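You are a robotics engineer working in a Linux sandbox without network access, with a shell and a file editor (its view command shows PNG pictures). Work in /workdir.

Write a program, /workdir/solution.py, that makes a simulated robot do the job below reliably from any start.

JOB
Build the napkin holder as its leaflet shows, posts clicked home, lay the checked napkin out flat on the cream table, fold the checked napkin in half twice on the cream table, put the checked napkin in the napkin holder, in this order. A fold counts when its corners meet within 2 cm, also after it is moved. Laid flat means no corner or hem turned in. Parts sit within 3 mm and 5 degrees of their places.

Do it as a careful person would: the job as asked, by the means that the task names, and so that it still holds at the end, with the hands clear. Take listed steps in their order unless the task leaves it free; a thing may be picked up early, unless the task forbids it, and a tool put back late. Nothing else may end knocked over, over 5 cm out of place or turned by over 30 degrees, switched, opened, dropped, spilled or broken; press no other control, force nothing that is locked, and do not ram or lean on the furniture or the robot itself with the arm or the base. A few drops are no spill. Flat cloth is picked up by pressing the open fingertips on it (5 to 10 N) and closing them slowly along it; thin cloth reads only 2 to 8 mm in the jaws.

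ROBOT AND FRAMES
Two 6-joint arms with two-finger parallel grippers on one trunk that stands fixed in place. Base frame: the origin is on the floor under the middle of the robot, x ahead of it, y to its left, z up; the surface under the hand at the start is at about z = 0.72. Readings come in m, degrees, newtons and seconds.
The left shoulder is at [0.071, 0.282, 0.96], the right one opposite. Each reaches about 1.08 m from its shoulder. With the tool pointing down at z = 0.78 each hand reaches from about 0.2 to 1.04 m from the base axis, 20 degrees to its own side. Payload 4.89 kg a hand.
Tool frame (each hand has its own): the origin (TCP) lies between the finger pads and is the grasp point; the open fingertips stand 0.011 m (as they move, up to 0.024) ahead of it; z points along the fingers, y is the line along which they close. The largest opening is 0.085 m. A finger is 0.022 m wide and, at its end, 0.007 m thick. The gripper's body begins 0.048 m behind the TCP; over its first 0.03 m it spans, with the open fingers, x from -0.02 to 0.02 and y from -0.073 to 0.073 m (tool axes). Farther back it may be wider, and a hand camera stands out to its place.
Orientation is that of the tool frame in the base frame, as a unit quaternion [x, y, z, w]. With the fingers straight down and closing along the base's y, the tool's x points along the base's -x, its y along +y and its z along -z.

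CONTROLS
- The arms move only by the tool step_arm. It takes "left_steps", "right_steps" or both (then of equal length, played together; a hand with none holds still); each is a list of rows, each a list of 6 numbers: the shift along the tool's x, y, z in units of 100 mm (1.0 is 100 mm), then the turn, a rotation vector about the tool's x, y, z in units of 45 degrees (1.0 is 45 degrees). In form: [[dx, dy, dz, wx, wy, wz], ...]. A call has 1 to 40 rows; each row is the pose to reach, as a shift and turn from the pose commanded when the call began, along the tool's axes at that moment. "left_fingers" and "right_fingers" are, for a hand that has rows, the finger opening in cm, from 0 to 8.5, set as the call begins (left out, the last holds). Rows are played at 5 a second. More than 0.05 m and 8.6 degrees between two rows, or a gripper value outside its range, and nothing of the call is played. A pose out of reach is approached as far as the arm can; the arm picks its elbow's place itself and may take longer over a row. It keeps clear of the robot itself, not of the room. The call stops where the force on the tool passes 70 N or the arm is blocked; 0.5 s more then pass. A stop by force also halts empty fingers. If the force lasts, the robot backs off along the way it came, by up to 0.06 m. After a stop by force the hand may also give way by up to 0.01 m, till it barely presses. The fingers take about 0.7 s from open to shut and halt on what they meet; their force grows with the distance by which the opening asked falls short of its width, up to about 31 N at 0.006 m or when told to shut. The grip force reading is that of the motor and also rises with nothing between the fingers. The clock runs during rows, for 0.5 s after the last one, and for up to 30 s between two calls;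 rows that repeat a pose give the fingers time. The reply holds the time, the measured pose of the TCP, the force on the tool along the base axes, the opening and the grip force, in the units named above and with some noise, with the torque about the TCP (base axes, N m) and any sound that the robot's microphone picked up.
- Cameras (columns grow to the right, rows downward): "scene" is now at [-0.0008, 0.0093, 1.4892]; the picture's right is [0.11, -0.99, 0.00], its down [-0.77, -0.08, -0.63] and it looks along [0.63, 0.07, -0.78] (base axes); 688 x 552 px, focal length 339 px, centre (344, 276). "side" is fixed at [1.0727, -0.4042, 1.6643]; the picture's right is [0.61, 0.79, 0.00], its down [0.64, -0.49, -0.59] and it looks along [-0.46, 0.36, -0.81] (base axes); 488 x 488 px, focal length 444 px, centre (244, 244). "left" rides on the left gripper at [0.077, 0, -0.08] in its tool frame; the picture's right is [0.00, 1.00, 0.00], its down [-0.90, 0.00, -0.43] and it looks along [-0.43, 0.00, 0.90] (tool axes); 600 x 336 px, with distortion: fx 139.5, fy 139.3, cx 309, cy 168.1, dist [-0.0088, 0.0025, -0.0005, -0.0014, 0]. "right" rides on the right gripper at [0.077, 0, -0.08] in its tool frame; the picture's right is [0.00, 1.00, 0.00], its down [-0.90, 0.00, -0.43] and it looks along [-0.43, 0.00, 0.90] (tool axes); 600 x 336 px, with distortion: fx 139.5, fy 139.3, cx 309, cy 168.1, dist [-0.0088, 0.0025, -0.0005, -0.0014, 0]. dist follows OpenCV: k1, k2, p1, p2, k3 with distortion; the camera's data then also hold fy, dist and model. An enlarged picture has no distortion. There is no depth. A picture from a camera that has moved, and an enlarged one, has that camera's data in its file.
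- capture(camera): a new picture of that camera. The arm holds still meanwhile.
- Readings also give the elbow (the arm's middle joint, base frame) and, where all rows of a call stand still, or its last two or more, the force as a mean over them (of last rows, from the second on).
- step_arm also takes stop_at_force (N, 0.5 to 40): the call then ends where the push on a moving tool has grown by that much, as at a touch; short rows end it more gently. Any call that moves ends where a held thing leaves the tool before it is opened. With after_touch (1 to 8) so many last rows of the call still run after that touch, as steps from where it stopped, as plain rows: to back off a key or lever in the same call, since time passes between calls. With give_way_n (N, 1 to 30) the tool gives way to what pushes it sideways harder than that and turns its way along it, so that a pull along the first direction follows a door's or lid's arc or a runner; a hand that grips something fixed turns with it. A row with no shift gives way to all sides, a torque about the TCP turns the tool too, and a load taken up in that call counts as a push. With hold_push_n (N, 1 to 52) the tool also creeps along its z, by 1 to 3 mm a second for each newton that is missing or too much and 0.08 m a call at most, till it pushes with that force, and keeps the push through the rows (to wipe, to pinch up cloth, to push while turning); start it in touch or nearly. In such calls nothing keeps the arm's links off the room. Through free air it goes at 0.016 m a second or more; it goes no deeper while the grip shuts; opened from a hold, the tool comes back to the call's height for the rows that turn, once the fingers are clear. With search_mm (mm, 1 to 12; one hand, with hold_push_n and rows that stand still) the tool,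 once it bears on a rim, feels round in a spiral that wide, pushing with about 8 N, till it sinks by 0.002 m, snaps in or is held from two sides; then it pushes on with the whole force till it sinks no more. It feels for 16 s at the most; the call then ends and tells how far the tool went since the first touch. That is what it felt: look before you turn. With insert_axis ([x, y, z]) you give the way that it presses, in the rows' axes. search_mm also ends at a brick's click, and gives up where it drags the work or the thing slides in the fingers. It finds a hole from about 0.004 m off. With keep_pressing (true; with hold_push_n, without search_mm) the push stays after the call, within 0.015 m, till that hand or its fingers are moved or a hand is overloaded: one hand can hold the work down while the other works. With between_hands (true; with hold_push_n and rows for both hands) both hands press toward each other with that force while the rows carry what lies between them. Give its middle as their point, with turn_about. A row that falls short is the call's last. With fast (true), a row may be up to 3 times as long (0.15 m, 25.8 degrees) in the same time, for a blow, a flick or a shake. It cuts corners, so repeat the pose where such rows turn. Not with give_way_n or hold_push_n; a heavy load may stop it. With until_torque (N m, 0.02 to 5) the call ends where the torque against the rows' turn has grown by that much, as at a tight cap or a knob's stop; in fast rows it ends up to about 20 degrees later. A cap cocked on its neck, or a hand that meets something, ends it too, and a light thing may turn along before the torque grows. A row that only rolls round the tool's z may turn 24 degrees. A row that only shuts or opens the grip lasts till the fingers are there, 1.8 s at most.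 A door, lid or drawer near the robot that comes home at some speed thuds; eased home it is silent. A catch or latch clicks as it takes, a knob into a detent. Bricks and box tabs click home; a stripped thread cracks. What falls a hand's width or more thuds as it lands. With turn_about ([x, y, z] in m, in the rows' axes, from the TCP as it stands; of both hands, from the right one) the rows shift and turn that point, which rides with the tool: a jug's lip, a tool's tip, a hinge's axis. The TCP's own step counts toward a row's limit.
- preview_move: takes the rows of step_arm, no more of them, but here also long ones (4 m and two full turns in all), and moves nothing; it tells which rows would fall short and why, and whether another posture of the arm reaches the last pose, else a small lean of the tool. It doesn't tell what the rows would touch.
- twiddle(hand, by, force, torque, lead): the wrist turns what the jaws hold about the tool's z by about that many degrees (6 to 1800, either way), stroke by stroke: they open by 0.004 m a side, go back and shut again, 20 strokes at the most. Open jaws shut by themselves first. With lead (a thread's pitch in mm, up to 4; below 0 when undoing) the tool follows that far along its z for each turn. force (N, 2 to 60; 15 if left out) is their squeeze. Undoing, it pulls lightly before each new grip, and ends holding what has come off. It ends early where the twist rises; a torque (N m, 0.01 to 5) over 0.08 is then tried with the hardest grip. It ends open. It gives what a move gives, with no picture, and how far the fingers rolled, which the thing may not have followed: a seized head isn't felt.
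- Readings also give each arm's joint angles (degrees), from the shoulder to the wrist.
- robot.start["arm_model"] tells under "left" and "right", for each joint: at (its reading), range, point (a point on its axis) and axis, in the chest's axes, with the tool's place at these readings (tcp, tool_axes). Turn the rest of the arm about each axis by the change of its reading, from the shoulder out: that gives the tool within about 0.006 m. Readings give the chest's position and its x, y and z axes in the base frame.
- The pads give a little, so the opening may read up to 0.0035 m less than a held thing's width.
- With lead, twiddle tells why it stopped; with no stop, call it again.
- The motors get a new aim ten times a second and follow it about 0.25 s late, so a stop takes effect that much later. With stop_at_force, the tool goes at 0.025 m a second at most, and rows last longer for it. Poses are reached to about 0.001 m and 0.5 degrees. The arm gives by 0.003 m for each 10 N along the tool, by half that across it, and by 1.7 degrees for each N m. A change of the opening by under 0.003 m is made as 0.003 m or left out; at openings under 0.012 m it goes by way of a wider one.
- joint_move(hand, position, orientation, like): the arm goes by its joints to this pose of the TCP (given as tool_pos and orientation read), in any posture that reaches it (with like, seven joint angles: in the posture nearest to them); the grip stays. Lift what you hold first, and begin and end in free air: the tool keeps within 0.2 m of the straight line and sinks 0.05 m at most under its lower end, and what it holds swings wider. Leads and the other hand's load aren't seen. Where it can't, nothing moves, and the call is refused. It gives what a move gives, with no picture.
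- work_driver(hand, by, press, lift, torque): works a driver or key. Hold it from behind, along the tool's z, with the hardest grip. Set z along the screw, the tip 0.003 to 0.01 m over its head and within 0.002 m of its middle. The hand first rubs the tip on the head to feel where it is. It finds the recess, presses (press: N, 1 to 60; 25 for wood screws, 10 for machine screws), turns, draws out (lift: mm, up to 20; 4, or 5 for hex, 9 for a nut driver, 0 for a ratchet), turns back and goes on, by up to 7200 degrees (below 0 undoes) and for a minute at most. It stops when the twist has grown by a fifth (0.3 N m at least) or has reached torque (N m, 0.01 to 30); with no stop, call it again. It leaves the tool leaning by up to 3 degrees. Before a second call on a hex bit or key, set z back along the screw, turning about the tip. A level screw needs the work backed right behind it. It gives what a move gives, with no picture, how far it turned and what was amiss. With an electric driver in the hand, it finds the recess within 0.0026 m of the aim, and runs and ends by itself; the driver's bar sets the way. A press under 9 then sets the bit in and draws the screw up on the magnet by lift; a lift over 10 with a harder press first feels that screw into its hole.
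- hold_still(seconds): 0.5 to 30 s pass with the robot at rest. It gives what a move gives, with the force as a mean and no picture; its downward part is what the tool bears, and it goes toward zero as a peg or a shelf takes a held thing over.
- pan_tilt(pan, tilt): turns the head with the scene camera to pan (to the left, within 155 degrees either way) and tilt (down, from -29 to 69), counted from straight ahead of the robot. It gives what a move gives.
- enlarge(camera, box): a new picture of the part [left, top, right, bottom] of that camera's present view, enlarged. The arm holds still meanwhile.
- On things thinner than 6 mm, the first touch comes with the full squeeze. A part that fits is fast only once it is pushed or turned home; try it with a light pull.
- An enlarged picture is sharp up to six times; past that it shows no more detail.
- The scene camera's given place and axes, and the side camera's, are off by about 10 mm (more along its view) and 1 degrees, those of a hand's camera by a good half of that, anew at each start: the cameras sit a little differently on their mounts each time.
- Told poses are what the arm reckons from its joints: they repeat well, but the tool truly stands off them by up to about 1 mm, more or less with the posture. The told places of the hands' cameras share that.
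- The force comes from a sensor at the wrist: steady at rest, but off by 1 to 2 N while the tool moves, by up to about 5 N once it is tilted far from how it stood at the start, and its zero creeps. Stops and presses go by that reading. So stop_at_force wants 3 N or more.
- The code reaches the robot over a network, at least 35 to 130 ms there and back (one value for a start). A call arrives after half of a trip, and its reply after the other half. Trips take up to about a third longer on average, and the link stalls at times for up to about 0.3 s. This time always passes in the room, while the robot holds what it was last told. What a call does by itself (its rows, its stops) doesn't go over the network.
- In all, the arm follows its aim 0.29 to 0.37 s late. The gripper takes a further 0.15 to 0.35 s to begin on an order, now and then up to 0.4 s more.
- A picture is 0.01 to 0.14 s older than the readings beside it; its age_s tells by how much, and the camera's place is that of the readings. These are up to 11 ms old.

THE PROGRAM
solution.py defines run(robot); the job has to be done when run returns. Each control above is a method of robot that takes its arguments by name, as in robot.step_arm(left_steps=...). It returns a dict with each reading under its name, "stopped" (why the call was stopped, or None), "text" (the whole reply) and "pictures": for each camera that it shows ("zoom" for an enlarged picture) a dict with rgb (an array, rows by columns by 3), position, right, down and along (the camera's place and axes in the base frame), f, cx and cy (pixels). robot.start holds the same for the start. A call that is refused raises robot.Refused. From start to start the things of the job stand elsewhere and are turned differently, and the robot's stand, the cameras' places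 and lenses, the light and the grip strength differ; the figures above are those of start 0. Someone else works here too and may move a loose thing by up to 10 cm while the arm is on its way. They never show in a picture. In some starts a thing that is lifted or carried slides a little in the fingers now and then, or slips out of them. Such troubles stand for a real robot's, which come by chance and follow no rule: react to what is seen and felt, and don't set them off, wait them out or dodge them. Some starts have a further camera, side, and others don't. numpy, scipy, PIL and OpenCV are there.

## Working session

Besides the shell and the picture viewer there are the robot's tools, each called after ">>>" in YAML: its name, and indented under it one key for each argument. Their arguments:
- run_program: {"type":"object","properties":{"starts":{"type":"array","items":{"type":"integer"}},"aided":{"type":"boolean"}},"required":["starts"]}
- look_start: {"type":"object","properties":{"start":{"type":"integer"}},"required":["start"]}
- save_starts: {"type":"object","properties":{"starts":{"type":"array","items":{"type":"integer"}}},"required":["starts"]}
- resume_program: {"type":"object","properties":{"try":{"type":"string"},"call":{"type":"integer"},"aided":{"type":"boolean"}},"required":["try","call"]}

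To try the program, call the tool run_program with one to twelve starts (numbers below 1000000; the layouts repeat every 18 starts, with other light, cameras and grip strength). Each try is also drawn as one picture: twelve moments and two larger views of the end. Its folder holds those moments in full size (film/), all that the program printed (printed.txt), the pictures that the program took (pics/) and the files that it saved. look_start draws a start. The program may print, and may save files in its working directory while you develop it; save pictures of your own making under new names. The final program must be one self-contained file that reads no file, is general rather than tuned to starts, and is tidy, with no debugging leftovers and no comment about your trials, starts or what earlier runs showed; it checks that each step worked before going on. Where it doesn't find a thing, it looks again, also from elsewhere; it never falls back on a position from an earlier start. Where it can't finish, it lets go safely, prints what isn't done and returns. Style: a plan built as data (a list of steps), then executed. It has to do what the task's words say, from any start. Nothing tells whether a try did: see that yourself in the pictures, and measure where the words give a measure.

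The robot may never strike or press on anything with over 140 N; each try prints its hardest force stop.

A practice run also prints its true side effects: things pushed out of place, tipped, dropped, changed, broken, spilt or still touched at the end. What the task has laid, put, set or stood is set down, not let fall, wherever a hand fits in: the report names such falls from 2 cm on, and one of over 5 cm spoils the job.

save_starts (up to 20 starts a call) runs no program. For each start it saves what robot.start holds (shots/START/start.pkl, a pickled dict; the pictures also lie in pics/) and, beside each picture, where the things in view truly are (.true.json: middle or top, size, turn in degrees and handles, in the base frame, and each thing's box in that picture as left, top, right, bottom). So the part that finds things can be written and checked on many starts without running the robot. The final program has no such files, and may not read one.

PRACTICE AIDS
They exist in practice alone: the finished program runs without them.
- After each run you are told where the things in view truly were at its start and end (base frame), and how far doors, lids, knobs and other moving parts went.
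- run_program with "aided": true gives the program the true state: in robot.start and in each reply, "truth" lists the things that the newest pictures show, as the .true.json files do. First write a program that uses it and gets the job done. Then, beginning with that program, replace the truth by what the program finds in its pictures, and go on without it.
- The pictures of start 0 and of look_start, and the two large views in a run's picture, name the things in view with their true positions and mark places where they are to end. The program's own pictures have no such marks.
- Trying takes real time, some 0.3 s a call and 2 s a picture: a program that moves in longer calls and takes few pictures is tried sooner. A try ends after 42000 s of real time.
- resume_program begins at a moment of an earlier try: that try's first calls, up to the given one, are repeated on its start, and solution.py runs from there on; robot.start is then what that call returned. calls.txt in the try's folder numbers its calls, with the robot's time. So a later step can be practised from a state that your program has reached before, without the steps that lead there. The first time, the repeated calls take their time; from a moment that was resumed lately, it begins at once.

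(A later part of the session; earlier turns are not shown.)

```bash
cd /workdir; cat src/bench.py; cat src/build.py
```

```text
# ---------------------------------------------------------------- the work place and the ways through it

def block(middle, half, axes=None):
    return pose(middle, axes), np.asarray(half, float)


def block_of(shape, frame):
    return frame @ pose(shape.middle), shape.half


def room_around(balls, blocks):
    """The least distance between balls, rows of (middle, radius), and blocks."""
    frames, halves = np.array([b[0] for b in blocks]), np.array([b[1] for b in blocks])
    beyond = np.abs((balls[:, :3] - frames[:, None, :3, 3]) @ frames[:, :3, :3]) - halves[:, None]
    return float((np.linalg.norm(np.maximum(beyond, 0), axis=2) + np.minimum(beyond.max(2), 0) - balls[:, 3]).min())


@functools.cache
def hand_balls(opening):
    """Balls that fill the hand and its camera; the larger ones are oversized to keep them farther off."""
    tip, y = tip_reach(opening), opening / 2
    half = [(x, y + 0.0035, tip - z, 0.0035) for x in (-0.008, 0, 0.008) for z in (0.003, 0.011)]
    half += [(x, y + 0.007, tip - z, 0.007) for x in (-0.004, 0.004) for z in (0.021, 0.033)]
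    half += [(0, y + 0.016, tip - 0.052, 0.016), (0, 0.045 + opening / 8, -0.064, 0.024), (0, 0.015, -0.068, 0.024)]
    middle = [(0, 0, -0.105, 0.048), (0, 0, -0.15, 0.052), (0, 0, -0.2, 0.055), (0.083, 0, -0.09, 0.027)]
    return np.array(half + [(x, -y, z, r) for x, y, z, r in half] + middle)


class Part:
    def __init__(self, shape, frame):
        self.shape, self.frame = shape, frame

    @property
    def place(self):
        return self.frame[:3, 3]


class Load:
    """A part in a hand: `frame` is its frame in the tool's, `origin` where it was taken from."""

    def __init__(self, part, hand, grip, place):
        self.shape, self.origin, self.hand, self.grip = part.shape, part.frame, hand, grip
        self.frame = pose(place * (1, 0, 1), grip.frame[:3, :3].T)

    def tool(self, frame):
        """The tool pose that puts the part in that frame."""
        return frame @ np.linalg.inv(self.frame)


class Bench:
    """What is known of the table and the things on it; moves the hands past them."""

    def __init__(self, robot):
        self.rig = Rig(robot)
        self.eyes = {hand: Eye(self.rig, hand) for hand in HANDS}
        self.holder = self.table = self.heap = self.load = None
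        self.back, self.back_end = 2.0, 2.0
        self.spot = self.napkin = self.seen = self.trail = None
        self.folds, self.spoilt = 0, []
        self.fitted, self.loose, self.clicked = {}, [], set()

    def things(self, skip=None):
        """The plate and the parts, as (shape, frame)."""
        if self.holder is None:
            return []
        return ([(PLATE, self.holder)] + [(shape, self.holder @ SEATS[seat]) for seat, shape in self.fitted.items()]
                + [(part.shape, part.frame) for part in self.loose if part is not skip])

    def fixtures(self):
        """The table, the robot's stand and trunk, and whatever stands behind the work and beside the table."""
        lean = turn((0, 1, 0), 30)
        blocks = [block((1, 0, TABLE - 1), (2, 2, 1)), block((-0.1, 0, 0.4), (0.28, 0.7, 0.4)), block((-0.2, 0, 0.5), (0.25, 0.06, 1)),
                  block(vec(self.back, self.back_end - 2, TABLE) + lean[:, 0], (1, 2, 0.33), lean)]
        if self.table is not None:
            (near, _, _), (far, left, _) = self.table.min(0), self.table.max(0)
            blocks += [block((near + 1, left + 1.12, TABLE), (1, 1, 0.2)), block((far + 1.01, 0, TABLE + 1.11), (1, 3, 1))]
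        return blocks

    def blocks(self, skip=None):
        """All that the hands have to miss: the fixtures and the things."""
        blocks = self.fixtures()
        blocks += [block_of(SLAB if shape is PLATE else shape, frame) for shape, frame in self.things(skip)]
        if self.holder is not None:
            blocks += [(self.holder @ pose(peg), vec(0.004, 0.004, 0.009)) for peg in PEGS]
        return blocks + ([] if self.heap is None else [self.heap])

    def carries(self, hand):
        return self.load is not None and self.load.hand == hand

    def room(self, hand, tool, opening, blocks, loaded=False):
        """The least distance of hand and wrist from the blocks; below 0 also where the arm can't take the pose."""
        arm = self.rig.arms[hand]
        if arm.margin(tool) < 4:
            return -1.0
        balls = hand_balls(round(opening, 3)).copy()
        if loaded and self.carries(hand):
            balls = np.r_[balls, np.insert(apply(self.load.frame, self.load.shape.hull), 3, 0.009, axis=1)]
        balls[:, :3] = apply(tool, balls[:, :3])
        other_arm = block(arm.root * (1, -1, 1) + (0.09, 0, 0.24), (0.13, 0.14, 0.35))
        return room_around(np.r_[balls, np.c_[arm.solve(tool)[1][2:], np.full(3, 0.075)]], blocks + [other_arm])

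    def passable(self, hand, stops, blocks):
        for begin, end in zip(stops, stops[1:]):
            between, angle = self.rig.arms[hand].line(begin, end)
            count = 2 + int(max(norm(end[:3, 3] - begin[:3, 3]) / 0.025, angle / 8))
            if min(self.room(hand, between(k / count), 0.06, blocks, True) for k in range(1, count)) < 0:
                return False
        return True

    def ways(self, hand, here, goal):
        """The stops between two poses, by ever higher ways; a part is carried low where it can be."""
        arm = self.rig.arms[hand]
        if self.carries(hand):
            yield [here, shifted(goal, UP * (here - goal)[2, 3])]
            yield [here, goal]
        for height in (0.83, 0.92, 1.05):
            first, last = (shifted(frame, UP * max(0, height - frame[2, 3])) for frame in (here, goal))
            yield [first, last]
            out = direction(heading((first + last)[:3, 3] - 2 * arm.root))
            yield [first, pose(at_height(arm.root + out * 0.5, height + 0.05), facing((arm.yaw(first) + arm.yaw(last)) / 2)), last]

    def travel(self, hand, goal, fingers=None, speed=0.24):
        """Up, across and down to the goal, by the lowest way that is free."""
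        here, blocks = self.rig.tool(hand), self.blocks()
        stops = next((stops for stops in self.ways(hand, here, goal) if self.passable(hand, stops, blocks)), None)
        if stops is None:
            raise Trouble(f"no free way for the {hand} hand")
        stops = [b for a, b in zip([here] + stops, stops + [goal]) if not np.allclose(a, b)]
        reply = self.rig.move(hand, *stops or [goal], fingers=fingers, speed=speed)
        if reply["stopped"] or norm(self.rig.place(hand) - goal[:3, 3]) > 0.01:
            raise Trouble(f"the {hand} hand did not get there: {reply['stopped']}")

    def park(self, hand):
        spot = vec(0.33, SIDES[hand] * 0.75, 1.08)
        if norm(self.rig.place(hand) - spot) > 0.05:
            self.travel(hand, pose(spot, facing(SIDES[hand] * 20)))

    def take_over(self, hand):
        """Get the other arm out of this one's way."""
        self.park(other(hand))

    def viewpoint(self, hand, target, distance, yaw=0.0):
        """A pose from which the hand's camera sees the target from as straight above as the arm allows."""
        out, blocks = heading(target - self.rig.arms[hand].root), self.blocks()
        for lean in (-10, 0, 10, 20, 30, 40, 50):
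            tool = self.eyes[hand].aim(target, distance, turn(direction(out - 90), lean) @ facing(yaw))
            if self.room(hand, tool, 0.085, blocks) > 0.02:
                return tool
        return None

    def view(self, hand, points, distance, yaw=0.0):
        """Go and look at the points from above."""
        tool = self.viewpoint(hand, np.mean(points, axis=0), distance, yaw)
        if tool is None:
            raise Trouble(f"the {hand} hand's camera can't get there")
        self.take_over(hand)
        self.travel(hand, tool, fingers=0.085)
        return self.eyes[hand].look(points)

    def nearer_hand(self, place):
        return min(HANDS, key=lambda hand: abs(norm(at_height(place - self.rig.arms[hand].root, 0)) - 0.5))

    def supports(self, middle, half, cell):
        """Points of a grid about `middle` on the table or on the plate."""
        places = Plan(middle, half, cell).grid().reshape(-1, 3)
        places = places[inside(self.table, places) > -0.01]
        on_plate = np.abs(apply(np.linalg.inv(self.holder), places)[:, :2]).max(1) < SLAB.half[0]
        places[on_plate, 2] = self.holder[2, 3]
        return places


def apart(bench, tools):
    """The least distance between the two hands and arms in these poses."""
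    balls, own = [], hand_balls(0.06)
    for hand, tool in tools.items():
        joints = bench.rig.arms[hand].solve(tool)[1]
        links = np.linspace(joints[:-1], joints[1:], 5).reshape(-1, 3)
        balls.append(np.r_[np.c_[apply(tool, own[:, :3]), own[:, 3]], np.c_[links, np.full(len(links), 0.072)]])
    first, second = balls[0][:, None], balls[1]
    return (np.linalg.norm((first - second)[..., :3], axis=2) - (first + second)[..., 3]).min()


def touching(point, axes, opening=0.0):
    """The tool pose whose fingertips stand over the point, with their lowest edge at its height."""
    drop = 0.011 * abs(axes[2, 0]) + (opening / 2 + 0.007) * abs(axes[2, 1])
    return pose(point + UP * drop - axes[:, 2] * tip_reach(opening), axes)


def area(middle, half, height=0.05):
    """The corners of a box that stands on the table."""
    return at_height(middle, TABLE + height / 2) + SIGNS * (half, half, height / 2)


# ---------------------------------------------------------------- grips and regrips

SEATS = {("post", k): pose(PEGS[k] + UP * POST.half[2]) for k in range(4)}
SEATS |= {("slat", k): pose((PEGS[k] + PEGS[(k + 1) % 4]) / 2 + UP * 0.028, turn(UP, 90 * k)) for k in range(4)}
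LEFT_SLAT, NEAR_SLAT, RIGHT_SLAT, FAR_SLAT = (("slat", k) for k in range(4))
SYMMETRIES = {POST: [pose((0, 0, 0), turn(UP, 90 * k)) for k in range(4)],
              SLAT: [np.diag([a, b, a * b, 1.0]) for a in (1, -1) for b in (1, -1)]}


class Grip:
    """A tool pose in a part's frame, as deep as the fingertips can go and stay within the part's outline."""

    def __init__(self, shape, closing, angle, shift=0.0, spare=0.003):
        y = np.eye(3)[closing]
        z = turn(y, angle) @ np.eye(3)[3 - closing]
        x, point = np.cross(y, z), vec(shift, 0, 0)
        ahead = np.abs(z) > 0.1
        depth = ((shape.half - spare - point * np.sign(z) - 0.011 * np.abs(x))[ahead] / np.abs(z[ahead])).min()
        self.frame = pose(point + z * (min(depth, 0.018) - TIP), np.column_stack([x, y, z]))
        self.width, self.centred = 2 * shape.half[closing], shift == 0
        self.cost = 12 * abs(shift) + 40 * (spare - 0.003)
        ends = apply(np.linalg.inv(self.frame), shape.corners) - (0.077, 0, -0.08)
        self.cost += 0.6 * (np.degrees(np.arctan2(ends[:, 0], ends[:, 2])).max() > 21)


GRIPS = {POST: [Grip(POST, 1, quarter + angle) for quarter in (0, 90, 180, 270) for angle in (0, 20, 33, 45, 57, 70)],
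         SLAT: [Grip(SLAT, 1, angle, shift, spare) for angle in (-40, -20, 0, 20, 40)
                for shift in (0, -0.03, 0.03, -0.06, 0.06) for spare in (0.006, 0.016)]
         + [Grip(SLAT, 2, angle, shift) for angle in (-20, 0, 20) for shift in (0, -0.03, 0.03, -0.06, 0.06)]}
PLAY = 0.011


def backed(tool, shape):
    """Where a hand waits and looks before it goes to that pose."""
    return shifted(tool, UP * (0.04 if shape is POST else 0.06) - tool[:3, 2] * 0.05)


def holds(bench, shape, frame, blocks, hands=HANDS, slant=0.3):
    """The ways to hold a part in that frame, closing about level: (hand, grip) -> (cost, tool pose)."""
    found = {}
    for symmetry, grip in itertools.product(SYMMETRIES[shape], GRIPS[shape]):
        tool = frame @ symmetry @ grip.frame
        if abs(tool[2, 1]) > slant or tool[2, 2] > -0.5:
            continue
        for hand in hands:
            arm, opening = bench.rig.arms[hand], grip.width + PLAY
            margin = arm.margin(shifted(tool, UP * 0.1))
            if margin < 6 or bench.room(hand, tool, opening, blocks) < 0.001 or arm.margin(backed(tool, shape)) < 6:
                continue
            cost = (grip.cost + 1 + tool[2, 2] + max(0, 25 - margin) / 25 + 0.3 * (hand == "left")
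                    + max(0, 0.012 - bench.room(hand, tool, opening, blocks[1:])) * 80)
            if cost < found.get((hand, grip), (np.inf,))[0]:
                found[hand, grip] = cost, tool
    return found


def best_leg(first, second):
    """The cheapest way to hold a part at both ends of a carry, as (cost, hand, grip, pick pose, put pose)."""
    legs = [(1 + first[key][0] + second[key][0], *key, first[key][1], second[key][1]) for key in first if key in second]
    return min(legs, key=lambda leg: leg[0], default=(np.inf,) + (None,) * 4)


def rests(bench, part, blocks):
    """Free frames in which the part could be put down for a new grip."""
    reach, plate = norm(part.shape.half) + 0.03, len(bench.fixtures())
    free = [place for place in bench.supports(bench.holder[:3, 3], 0.5, 0.05)
            if inside(bench.table, place) > reach and room_around(np.r_[place + UP * (reach + 0.002), reach][None], blocks) > 0
            and room_around(np.r_[place + UP * 0.013, reach][None], blocks[1:plate] + blocks[plate + 1:]) > 0
            and abs(np.abs(apply(np.linalg.inv(bench.holder), place)[:2]).max() - SLAB.half[0]) > reach]
    spots = []
    for place in sorted(free, key=lambda place: norm(place - part.place) + norm(place - bench.holder[:3, 3])):
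        if len(spots) < 5 and all(norm(place - spot) > 0.12 for spot in spots):
            spots.append(place)
    kinds = [(np.eye(3), yaw) for yaw in range(0, 90 if part.shape is POST else 180, 30)]
    kinds += [(LYING, yaw) for yaw in range(0, 360, 30) if part.shape is POST]
    return [resting(part.shape, turn(UP, yaw) @ axes, spot) for spot in spots for axes, yaw in kinds]


def route(bench, part, goal):
    """The cheapest way to get the part to the goal, with up to two regrips: its cost, its first leg and
    whether that leg ends at the goal."""
    blocks = bench.blocks(skip=part)
    start, end = holds(bench, part.shape, part.frame, blocks), holds(bench, part.shape, goal, blocks)
    direct = best_leg(start, end)
    options = [(direct[0], direct, True)]
    if start and end and direct[0] > 4:
        stops = [holds(bench, part.shape, frame, blocks) for frame in rests(bench, part, blocks)]
        lasts = [best_leg(stop, end)[0] for stop in stops]
        for stop, last in zip(stops, lasts):
            first = best_leg(start, stop)
            if first[0] < np.inf:
                last = min([last] + [best_leg(stop, later)[0] + more for later, more in zip(stops, lasts) if more < last])
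                options.append((first[0] + last, first, False))
    return min(options, key=lambda option: option[0])


# ---------------------------------------------------------------- looking the work over

def locate_plate(bench):
    """Search the table for the plate from high above."""
    bench.take_over("right")
< truncated lines 297-533 >
...if check_load(bench)[2, 3] > PLATE_TOP + POST.half[2] + 0.005:
        rig.nudge(load.hand, UP * 0.02, speed=0.06)
        return False
    return True


def enter_slat(bench, seat, seated):
    """Dip one lower corner of the slat into its groove, slide it to the groove's back and side by feel,
    straighten it and lower it; tells whether it is to stay there."""
    rig, hand, frame = bench.rig, bench.load.hand, bench.holder @ SEATS[seat]
    along, across, corner = frame[:3, 0], frame[:3, 1], SLAT.half * (1, -1, -1)
    lever = apply(np.linalg.inv(seated) @ frame, corner)

    def swung(tool, axis, degrees, shift=0.0):
        pivot = apply(tool, lever)
        return pose(pivot + shift, turn(axis, degrees)) @ shifted(tool, -pivot)

    def feel(shift):
        stopped = rig.nudge(hand, shift, speed=0.008, stop_at_force=4)["stopped"]
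        note('feel', bool(stopped), (apply(np.linalg.inv(frame) @ rig.tool(hand), lever) - corner) * 1000)

    ready = swung(swung(seated, along, 12), across, 1.5, UP * 0.04 + 0.0025 * (across - along))
    rig.move(hand, ready, speed=0.05, rest=1)
    rig.move(hand, shifted(ready, -UP * 0.007), speed=0.01, stop_at_force=4)
    feel(along * 0.006)
    rig.move(hand, swung(rig.tool(hand), across, -1.5, -along * 0.0003), speed=0.01)
    feel(-across * 0.007)
    tool = rig.tool(hand)
    rig.move(hand, *[swung(tool, along, -3 * k, (across * 0.0001 - UP * 0.001) * k) for k in range(1, 5)], speed=0.01)
    note('upright', rig.force(hand))
    rig.nudge(hand, -UP * 0.04, speed=0.02, stop_at_force=6)
    note('down', (apply(np.linalg.inv(frame) @ rig.tool(hand), lever) - corner) * 1000)
    # A slat that resists being drawn out again is wedged in both grooves, and pressing its ends frees it.
    return rig.place(hand)[2] < seated[2, 3] + 0.006 or bool(rig.nudge(hand, UP * 0.05, stop_at_force=7)["stopped"])


def insert(bench, seat, frame):
    """Bring the held part over its seat, look at both once more and put it in."""
    rig, load, hand = bench.rig, bench.load, bench.load.hand
    relative = np.linalg.inv(bench.holder) @ frame
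    entry, enter, tries = (0.017, enter_post, 3) if load.shape is POST else (0.05, enter_slat, 1)
    for _ in range(tries):
        bench.travel(hand, shifted(load.tool(bench.holder @ relative), UP * (entry + 0.06)), speed=0.14)
        held = [(load.shape, check_load(bench))]
        views = [bench.eyes[hand].look(holder_box(bench))]
        if not track_holder(bench, views, held=held):
            raise Trouble("the holder is no longer where it was")
        rig.move(hand, shifted(load.tool(bench.holder @ relative), UP * entry), speed=0.1, rest=1)
        held.append((load.shape, check_load(bench)))
        views.append(bench.eyes[hand].look(apply(bench.holder @ SEATS[seat], load.shape.corners + SIGNS * 0.03 - UP * 0.02)))
        track_holder(bench, views, 0.002, held)
        if enter(bench, seat, load.tool(bench.holder @ relative)):
            bench.fitted[seat] = load.shape
            return let_go(bench, hand, load.grip)
    raise Trouble("the part does not go in")


def press(bench, top, forces, enough):
    """Press on a place with shut fingertips, force by force, till it clicks or is low enough; tells its height."""
    rig, blocks = bench.rig, bench.blocks()
    for tilt, hand in itertools.product((0, 15, 30, 45), sorted(HANDS, key=lambda h: norm(rig.place(h) - top))):
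        axes = facing(heading(top - rig.arms[hand].root), tilt)
        tool = pose(top + UP * 0.011 * np.sin(np.radians(tilt)) - axes[:, 2] * TIP, axes)
        if bench.room(hand, shifted(tool, UP * 0.02), 0, blocks) > 0 and rig.arms[hand].margin(shifted(tool, UP * 0.06)) > 8:
            break
    else:
        raise Trouble("no hand reaches the part")
    bench.take_over(hand)
    bench.travel(hand, shifted(tool, UP * 0.035), fingers=0)
    snaps = rig.snaps
    for force in forces:
        rig.move(hand, shifted(tool, -UP * 0.004 * (1 + force / 3)), speed=0.02 if force == 5 else 0.01, stop_at_force=force)
        height = rig.place(hand)[2] - tool[2, 3]
        note('press', round(height * 1000, 1))
        if rig.snaps > snaps or height < enough:
            break
    rig.nudge(hand, UP * 0.04, speed=0.12)
    return height


def press_home(bench, seat):
    """Press a post till it clicks, or a slat at both ends; the fingertips' height tells whether it is home."""
    if seat in bench.clicked:
        return
    shape, snaps = bench.fitted[seat], bench.rig.snaps
    spots = apply(bench.holder @ SEATS[seat], [(x, 0, shape.half[2]) for x in ((0,) if shape is POST else (0.075, -0.075))])
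    if shape is POST:
        heights = [press(bench, spots[0], (5, 25, 35), -0.005)]
    else:
        heights = [press(bench, spot, (5,), 0) for spot in spots]
        for _ in range(4):
            if max(heights) > 0.001:
                high = int(np.argmax(heights))
                heights[high] = press(bench, spots[high], (5, 15, 25), max(0.001, min(heights) - 0.004))
    if min(heights) < -0.005:
        del bench.fitted[seat]
        raise Trouble("the part is not in its seat")
    if shape is POST and bench.rig.snaps > snaps:
        bench.clicked.add(seat)
    elif max(heights) > (0.0007 if shape is POST else 0.002):
        raise Trouble("the part does not go home")


def pull_holder(bench, seat, shift):
    """Slide the holder by the middle of one of its slats."""
    check_holder(bench)
    frame = bench.holder @ SEATS[seat]
    blocks = bench.fixtures()
    cost, hand, grip, tool, _ = best_leg(*[{key: hold for key, hold in holds(bench, SLAT, place, blocks).items() if key[1].centred}
                                           for place in (frame, shifted(frame, shift))])
    if cost == np.inf:
        raise Trouble("no hand reaches the holder's side")
    bench.take_over(hand)
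    bench.travel(hand, shifted(tool, UP * 0.06), fingers=grip.width + PLAY)
    close_on(bench, hand, grip, tool)
    start = bench.rig.place(hand)
    bench.rig.nudge(hand, shift, speed=0.06)
    bench.holder = shifted(bench.holder, at_height(bench.rig.place(hand) - start, 0))
    let_go(bench, hand, grip)
    check_holder(bench)
    press_home(bench, seat)


def free_space(bench, shape, frame, blocks):
    """How far a part in that frame stays from the blocks and from the table's edge."""
    points = apply(frame, shape.hull)
    return room_around(np.insert(points, 3, 0, axis=1), blocks[1:]), inside(bench.table, points).min()


def shoves(bench, part):
    """The pushes, shortest first, that leave the part where a hand can take it, as (hand, tool pose, shift)."""
    shape, blocks = part.shape, bench.blocks(skip=part)
    room, edge = free_space(bench, shape, part.frame, blocks)
    for distance, angle in itertools.product((0.03, 0.06, 0.09, 0.12, 0.15), (0, 180, 8, -8, 172, -172) if shape is SLAT else range(0, 360, 20)):
        way = direction(heading(part.frame[:3, 0]) + angle)
        track = np.array([free_space(bench, shape, shifted(part.frame, way * s), blocks) for s in np.arange(0.015, distance + 0.01, 0.015)])
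        if ((track.min(0) > (min(room, 0) - 0.003, min(edge, 0.02) - 0.01)).all()
                and holds(bench, shape, shifted(part.frame, way * distance), blocks)):
            rear = part.frame[:3, :3] @ (shape.half * np.sign(-way @ part.frame[:3, :3]) * ((1, 0, 0) if shape is SLAT else 1))
            behind = at_height(part.place + (rear if shape is SLAT else way * (rear @ way)) - way * 0.022, TABLE + 0.005)
            for hand, side, tilt in itertools.product(HANDS[::-1], (90, -90), (0, 20, -20)):
                tool = touching(behind, facing(heading(way) + side, tilt))
                if all(bench.room(hand, shifted(tool, shift), 0, blocks) > 0
                       for shift in [UP * 0.08, *np.outer(np.arange(0, distance + 0.03, 0.015), way)]):
                    yield hand, tool, way * distance


def shove(bench, parts):
    """Push one of the parts, which lie too close to other things for a grip, into the open."""
    for part in parts:
        for hand, tool, shift in shoves(bench, part):
            note('shove', hand, part.place, shift)
            bench.take_over(hand)
            bench.travel(hand, shifted(tool, UP * 0.08), fingers=0)
            if not bench.rig.move(hand, tool, speed=0.025, stop_at_force=6)["stopped"]:
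                bench.rig.nudge(hand, shift + unit(shift) * 0.015, speed=0.025, stop_at_force=8)
                bench.rig.nudge(hand, -unit(shift) * 0.01)
            bench.rig.nudge(hand, UP * 0.08, speed=0.12)
            return take_stock(bench)
    raise Trouble("no part is in sight that a hand could bring there")


def edge_rests(bench, blocks):
    """Free frames near the holder in which a slat could stand on its edge, the nearest first."""
    holder = bench.holder[:3, 3]
    places = sorted(Plan(holder + LEFT * 0.2, 0.56, 0.03).grid().reshape(-1, 3), key=lambda place: norm(place - holder))
    frames = (resting(SLAT, turn(UP, yaw), place) for place in places if inside(bench.table, place) > 0.04 for yaw in (0, 90))
    return (frame for frame in frames if min(free_space(bench, SLAT, frame, blocks)) > 0.035)


def hand_overs(bench, part):
    """The ways to take a slat that lies flat by its edges, roll it half way and pass it to the other hand, which takes it
    by its faces, as (the giver's hand and grip, its pick pose and meeting pose, the taker's grip and pose, a rest)."""
    blocks = bench.blocks(skip=part)
    start = holds(bench, SLAT, part.frame, blocks)
    places = [place for place in Plan(vec(0.6, 0, 0), 0.31, 0.1).grid().reshape(-1, 3) if inside(bench.table, place) > 0.12]
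    for giver in dict.fromkeys(hand for hand, _ in sorted(start, key=lambda key: start[key][0])):
        taker = other(giver)
        stops = ((frame, holds(bench, SLAT, frame, blocks, [taker])) for frame in edge_rests(bench, blocks))
        rest, end = next(((frame, end) for frame, end in stops if len(end) > 9), (None, {}))
        for height, place in sorted(itertools.product((0.08, 0.15), places), key=lambda spot: 2 * spot[0] + norm(spot[1][:2] - (0.55, 0))):
            frame = pose(place + UP * height, turn(AHEAD, 45 * SIDES[giver]))
            if not end or free_space(bench, SLAT, frame, blocks)[0] < 0.03:
                continue
            gives, takes = ([(cost + known[key][0], key, tool) for key, (cost, tool) in holds(bench, SLAT, frame, blocks, [hand], 0.75).items()
                             if key in known] for hand, known in ((giver, start), (taker, end)))
            for (_, key, given), (_, (_, grip), taken) in sorted(itertools.product(gives, takes), key=lambda pair: pair[0][0] + pair[1][0]):
                waiting = taken @ pose(-UP * 0.13)
                if (bench.room(taker, waiting, 0.05, blocks) > 0 and bench.room(giver, given @ pose(-UP * 0.13), 0.05, blocks) > 0
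                        and min(apart(bench, {giver: given, taker: tool}) for tool in (taken, waiting)) > 0.012):
                    yield key, start[key][1], given, grip, taken, rest


def stand_up(bench, parts):
    """Set one of the slats that have fallen flat on its edge again."""
    rig = bench.rig
    plan = next(((part, *way) for part in parts for way in hand_overs(bench, part)), None)
    if plan is None:
        return shove(bench, parts)
    part, (giver, flat_grip), here, given, grip, taken, rest = plan
    taker = other(giver)
    note('hand over', giver, part.place, given[:3, 3], taken[:3, 3], rest[:3, 3])
    if not pick(bench, part, giver, flat_grip, here):
        return
    bench.travel(giver, given, speed=0.14)
    place = check_load(bench)[:3, 3]
    bench.travel(taker, taken @ pose(-UP * 0.13), fingers=0.05)
    if not rig.move(taker, taken, speed=0.025, stop_at_force=6)["stopped"]:
        rig.stay(taker, 3, fingers=0)
    passed = gripping(rig, taker, grip)
    if passed:
        bench.load = Load(Part(SLAT, rest), taker, grip, apply(np.linalg.inv(rig.tool(taker)), place))
    free = other(bench.load.hand)
    rig.stay(free, 3, fingers=0.05)
    rig.move(free, rig.tool(free) @ pose(-UP * 0.13), speed=0.12)
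    bench.park(free)
    if not passed:
        raise Trouble("the other hand did not get hold of the slat")
    set_down(bench, nearest_alike(rest, holds(bench, SLAT, rest, bench.blocks(), [taker])[taker, grip][1] @ bench.load.frame, SYMMETRIES[SLAT]))


def urgency(bench, part):
    """How soon a slat should be used: close to the plate it gets walled in, in front of it it is in the way."""
    points = apply(np.linalg.inv(bench.holder) @ part.frame, np.linspace(-part.shape.half, part.shape.half, 9) * (1, 0, 0))
    gap = np.abs(points[:, :2]).max(1).min() - SLAB.half[0]
    return (80 * max(0, 0.055 - gap) + 3 * (np.abs(points[:, 1]).min() < 0.15 and points[:, 0].min() < -0.1)) * (part.shape is SLAT)


def fit_part(bench, seat):
    """Carry a part to the seat, with new grips on the way if need be, and press it home."""
    shape = POST if seat[0] == "post" else SLAT
    check_holder(bench)
    for _ in range(12):
        if seat in bench.fitted:
            return press_home(bench, seat)
        fallen = [part for part in bench.loose if part.shape is shape is SLAT and abs(part.frame[2, 1]) > 0.7]
        if fallen:
            stand_up(bench, fallen)
            continue
        goal = bench.holder @ SEATS[seat]
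        ease = min((cost for cost, _ in holds(bench, shape, goal, bench.blocks()).values()), default=np.inf)
        leeway = inside(bench.table, apply(bench.holder, SLAB.corners)).min() - 0.02
        if ease > 1.2 and NEAR_SLAT in bench.fitted and leeway > 0.03:
            pull_holder(bench, NEAR_SLAT, -bench.holder[:3, 0] * min(leeway, 0.15))
            continue
        options = [(route(bench, part, goal), part) for part in bench.loose if part.shape is shape]
        if min((option[0][0] for option in options), default=np.inf) == np.inf:
            shove(bench, [part for _, part in options])
            continue
        (cost, (_, hand, grip, here, there), last), part = min(options, key=lambda option: option[0][0] - urgency(bench, option[1]))
        note('leg', seat, round(cost, 1), last, hand, [(round(np.degrees(np.arccos(-T[2, 2]))), round(swing_and_yaw(T[:3, :3])[1])) for T in (here, there)])
        if pick(bench, part, hand, grip, here):
            frame = there @ np.linalg.inv(grip.frame)
            insert(bench, seat, frame) if last else set_down(bench, frame)
    raise Trouble("the part does not get there")


def put_back(bench):
    """Free the hand: a part that it still holds goes back to where it was taken."""
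    load = bench.load
    if load is not None and bench.rig.opening(load.hand) > 0.005:
        bench.travel(load.hand, shifted(load.tool(load.origin), UP * 0.04), speed=0.15)
        bench.rig.nudge(load.hand, -UP * 0.06, speed=0.02, stop_at_force=4)
        let_go(bench, load.hand, load.grip)
    bench.load = None


def sort_out_parts(bench):
    put_back(bench)
    take_stock(bench)
```

```bash
cd /workdir; sed -n 1,250p src/build.py
```

```text
# ---------------------------------------------------------------- looking the work over

def locate_plate(bench):
    """Search the table for the plate from high above."""
    bench.take_over("right")
    for y, tilt in ((-0.2, 10), (-0.35, 25), (0.0, 25), (-0.3, -10), (-0.6, 10), (0.1, 0)):
        bench.travel("right", pose(vec(0.5, y, 1.2), facing(0, tilt)), fingers=0.085)
        view = bench.eyes["right"].look()
        view.white = table_white(view)
        holder = find_plate(view)
        if holder is not None:
            known = np.eye(4) if bench.holder is None else bench.holder
            bench.holder = nearest_alike(holder, known, SYMMETRIES[POST])
            return
    raise Trouble("the base does not show")


def nearest_alike(frame, model, symmetries):
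    return max((frame @ symmetry for symmetry in symmetries), key=lambda alike: np.sum(alike[:3, :3] * model[:3, :3]))


def calibrate(bench, hand):
    """Work out how the hand's camera really sits, from several views of the plate."""
    eye, views, middle = bench.eyes[hand], [], bench.holder[:3, 3]
    out, eye.white = heading(middle - bench.rig.arms[hand].root), None
    for yaw, distance in ((80, 0.36), (0, 0.42), (-80, 0.36), (0, 0.27)):
        if bench.viewpoint(hand, middle, distance, out + yaw) is not None:
            views.append(bench.view(hand, area(middle, 0.17, 0.02), distance, out + yaw))
    if len(views) < 3:
        raise Trouble(f"the {hand} camera can't get near the base")

    def fit(guess):
        values, share = fit_edges(views, PLATE, lambda v: (slid(guess, v[6:]), jolted(np.eye(4), v)),
                                  [0.005] * 3 + [0.7] * 3 + [0.01, 0.01, 2],
                                  (0.02, 0.016, 0.012, 0.008, 0.005, 0.003, 0.002, 0.001, 0.001))
        note('calib', hand, len(views), values * 1000, share)
        return jolted(np.eye(4), values), slid(guess, values[6:]), share

    trim, holder, share = best_around(fit, bench.holder, 0.018)
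    if share < 0.65:
        raise Trouble(f"the {hand} camera's views of the base disagree")
    eye.trim, bench.holder = trim, holder


def get_bearings(bench):
    rig = bench.rig
    rig.follow({hand: [shifted(rig.tool(hand), UP * max(0, 1.1 - rig.place(hand)[2]))] for hand in HANDS})
    locate_plate(bench)
    bench.back = bench.holder[0, 3] + SLAB.half[0] + 0.02
    for hand in HANDS:
        calibrate(bench, hand)
    bench.view("right", area(bench.holder[:3, 3] + vec(-0.08, 0.05, 0), 0.01), 0.55)
    view = bench.eyes["right"].look()
    bench.table = find_table(view, bench.holder)
    plan = Plan(bench.holder[:3, 3], 0.7, 0.005, TABLE + 0.02)
    heap = plan.places(np.argwhere(ndimage.binary_opening(plan.draw(view, colour_maps(view)["napkin"]) > 0.5)))
    heap = heap[inside(bench.table, heap) > 0]
    if len(heap):
        bench.napkin = at_height((heap.min(0) + heap.max(0)) / 2, TABLE)
        bench.heap = block(bench.napkin, np.ptp(heap, axis=0) / 2 + (0, 0, 0.07))
    note('table', bench.table, 'heap', bench.heap and (bench.heap[0][:3, 3], bench.heap[1]))
    take_stock(bench)


def track_holder(bench, views, span=0.006, held=()):
    """Fit the holder anew in views that show enough of it; tells whether it is about where it was thought to be."""
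    whole, others = holder_shape(frozenset(bench.fitted)), [(part.shape, part.frame) for part in bench.loose] + list(held)

    def fit(guess):
        values, share = fit_edges(views, whole, lambda v: (shifted(slid(guess, v), UP * v[3]), None),
                                  (0.005, 0.005, 1.5, 0.0005), np.geomspace(span, 0.001, 5), others)
        return slid(guess, values), share

    holder, share = best_around(fit, bench.holder, span)
    note('holder', (holder - bench.holder)[:2, 3] * 1000, round(heading(holder[:3, 0]), 1), round(share, 2))
    dbg(views[-1], 'holder', (whole, holder), *held)
    if share > 0.55:
        bench.holder = holder
    return share > 0.55


def holder_box(bench):
    return apply(bench.holder, SLAB.corners + SIGNS * (0.02, 0.02, 0.025) + UP * 0.025)


def check_holder(bench, hand=None):
    """Look at the holder from above, and search for it if it has been moved."""
    for _ in range(2):
        view = bench.view(hand or bench.nearer_hand(bench.holder[:3, 3]), holder_box(bench), 0.36)
        if track_holder(bench, [view], 0.02):
            return view
        locate_plate(bench)
    raise Trouble("the holder does not show clearly")


@functools.cache
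def holder_shape(seats):
    boxes = list(PLATE.boxes)
    for seat in seats:
        frame, shape = SEATS[seat], POST if seat[0] == "post" else SLAT
        boxes += list(np.c_[apply(frame, shape.boxes[:, :3]), shape.boxes[:, 3:] @ np.abs(frame[:3, :3]).T])
    return Shape(boxes)


def take_stock(bench):
    """Find the holder and all loose parts anew, from as many places as it takes."""
    bench.loose = []
    check_holder(bench, "right")
    missing = {shape: 4 - list(bench.fitted.values()).count(shape) for shape in (POST, SLAT)}
    looks = [((-0.04, -0.11), 0.5), ((-0.04, -0.3), 0.36), ((-0.1, 0.1), 0.36), ((-0.14, -0.15), 0.3), ((0, 0), 0.3),
             ((0.1, -0.3), 0.3), ((-0.1, -0.5), 0.36), ((-0.05, 0.35), 0.36)]
    for k, (offset, distance) in enumerate(looks):
        middle = bench.holder[:3, 3] + vec(*offset, 0)
        hand = "right" if bench.viewpoint("right", middle, distance) is not None else "left"
        view = bench.view(hand, middle + SIGNS * (0.46 * distance, 0.7 * distance, 0), distance)
        for shape in (SLAT, POST):
            if missing[shape]:
                for frame, share in find_parts(view, shape, bench.supports(middle, 0.8 * distance, 0.004), missing[shape], bench.things()):
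                    if share > 0.55 or k >= 4:
                        bench.loose.append(Part(shape, frame))
                        missing[shape] -= 1
        dbg(view, 'stock', *bench.things())
        if not any(missing.values()):
            break
    bench.back = max([bench.back] + [apply(part.frame, part.shape.corners)[:, 0].max() + 0.02 for part in bench.loose])
    note('stock', k, [(p.place.round(3).tolist()) for p in bench.loose])


# ---------------------------------------------------------------- handling the parts

def gap_between(first, second):
    """Distance and angle between two frames."""
    return norm((first - second)[:3, 3]), np.degrees(Rotation.from_matrix(first[:3, :3].T @ second[:3, :3]).magnitude())


def sight_part(bench, view, part):
    """The part's frame in a close view, if it is about where it was."""
    shape, others = part.shape, bench.things(skip=part)
    found = find_parts(view, shape, bench.supports(part.place, 0.03, 0.002), 1, others)
    found += [fit_flat([view], shape, guess, others=others) for guess in (part.frame, part.frame @ END_FOR_END)]
    frame, share = max(found, key=lambda fit: fit[1])
    note('sight', [round(f[1], 2) for f in found])
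    dbg(view, 'pick', (shape, frame))
    if share < 0.55:
        raise Trouble("the part is no longer where it was")
    return frame


def close_on(bench, hand, grip, tool):
    """Lower the open fingers to that pose and shut them."""
    rig = bench.rig
    rig.move(hand, shifted(tool, UP * 0.04), fingers=grip.width + PLAY, rest=3)
    if rig.move(hand, tool, speed=0.06, stop_at_force=8)["stopped"]:
        rig.nudge(hand, UP * 0.06)
        raise Trouble("the fingers met something on their way to the part")
    rig.stay(hand, fingers=0)
    if not gripping(rig, hand, grip):
        let_go(bench, hand, grip)
        raise Trouble("the fingers did not shut on the part")


def gripping(rig, hand, grip):
    return grip.width - 0.005 < rig.opening(hand) < grip.width + 0.003


def let_go(bench, hand, grip):
    bench.rig.stay(hand, 3, fingers=grip.width + PLAY)
    bench.load = None
    bench.rig.nudge(hand, UP * 0.06, speed=0.12)


def pick(bench, part, hand, grip, tool):
    """Look at the part once more and take it, unless it lies so differently that the grip has to be chosen anew."""
    bench.take_over(hand)
    bench.travel(hand, backed(tool, part.shape), fingers=0.085)
    view = bench.eyes[hand].look(apply(part.frame, part.shape.corners + SIGNS * 0.018))
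    expected = tool @ np.linalg.inv(grip.frame)
    part.frame = nearest_alike(sight_part(bench, view, part), expected, SYMMETRIES[part.shape])
    distance, angle = gap_between(part.frame, expected)
    note('pick', hand, round(distance * 1000, 1), round(angle, 1))
    if distance > 0.008 or angle > 8:
        return False
    close_on(bench, hand, grip, part.frame @ grip.frame)
    bench.load = Load(part, hand, grip, apply(np.linalg.inv(bench.rig.tool(hand)), part.place))
    bench.loose.remove(part)
    bench.rig.nudge(hand, UP * 0.048, speed=0.1)
    check_load(bench)
    return True


def check_load(bench):
    """Make sure that the part is still in the fingers, and measure how it sits there."""
    load, tool = bench.load, bench.rig.tool(bench.load.hand)
    if not gripping(bench.rig, load.hand, load.grip):
        raise Trouble("the part has slipped in or out of the fingers")
    view = bench.eyes[load.hand].look(apply(tool @ load.frame, load.shape.corners + SIGNS * 0.012))

    # A slat is seen along its length, which tells no more than its place across the fingers.
    leeway = (0.003, 0.001, 0.003, 0.3, 2, 0.3) if load.shape is POST else (1e-5, 0.001, 1e-5, 0.01, 0.01, 0.3)

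    def fit(x, z, angle):
        def placed(values):
            return (pose(load.frame[:3, 3] + (x, 0, z) + values[:3], rotation(np.radians(values[3:] + (0, angle, 0))))
                    @ pose((0, 0, 0), load.frame[:3, :3]))
        values, share = fit_edges([view], load.shape, lambda v: (tool @ placed(v), None), leeway,
                                  (0.003, 0.002, 0.001, 0.0006))
        return share, placed(values)

    share, frame = fit(0, 0, 0)
    if share < 0.65 and load.shape is POST:
        shifts = itertools.product((-0.006, 0, 0.006), (-0.003, 0.003, 0.009), (-16, -8, 0, 8, 16))
        share, frame = max([(share + 0.1, frame)] + [fit(*shift) for shift in shifts], key=lambda option: option[0])
    note('held', (frame - load.frame)[:3, 3] * 1000, np.degrees(Rotation.from_matrix(frame[:3, :3] @ load.frame[:3, :3].T).as_rotvec()), round(share, 2))
    dbg(view, 'held', (load.shape, tool @ frame))
    if share > 0.45:
        load.frame = frame
    return tool @ load.frame


def set_down(bench, frame):
    rig, load = bench.rig, bench.load
    bench.travel(load.hand, shifted(load.tool(frame), UP * 0.03), speed=0.14)
    check_load(bench)
    rig.move(load.hand, shifted(load.tool(frame), UP * 0.01), speed=0.1)
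    rig.move(load.hand, shifted(load.tool(frame), -UP * 0.012), speed=0.02, stop_at_force=4)
    let_go(bench, load.hand, load.grip)
    bench.loose.append(Part(load.shape, frame))


def enter_post(bench, seat, seated):
    """Lower the post onto its peg, feeling round for it if need be; tells whether it has sunk in."""
    rig, load, snaps = bench.rig, bench.load, bench.rig.snaps
    rig.move(load.hand, shifted(seated, UP * 0.013), speed=0.05)
    rig.move(load.hand, shifted(seated, -UP * 0.003), speed=0.02, stop_at_force=5)
    note('touch', (rig.tool(load.hand) - seated)[:3, 3] * 1000)
    if rig.place(load.hand)[2] > seated[2, 3] + 0.005:
        rig.stay(load.hand, 5, hold_push_n=12, search_mm=4, insert_axis=(-seated[2, :3]).tolist())
        note('search', (rig.tool(load.hand) - seated)[:3, 3] * 1000)
    rig.nudge(load.hand, -UP * 0.01, speed=0.015, stop_at_force=10)
    if rig.snaps > snaps:
        bench.clicked.add(seat)
    elif check_load(bench)[2, 3] > PLATE_TOP + POST.half[2] + 0.005:
        rig.nudge(load.hand, UP * 0.02, speed=0.06)
        return False
    return True


def enter_slat(bench, seat, seated):
```

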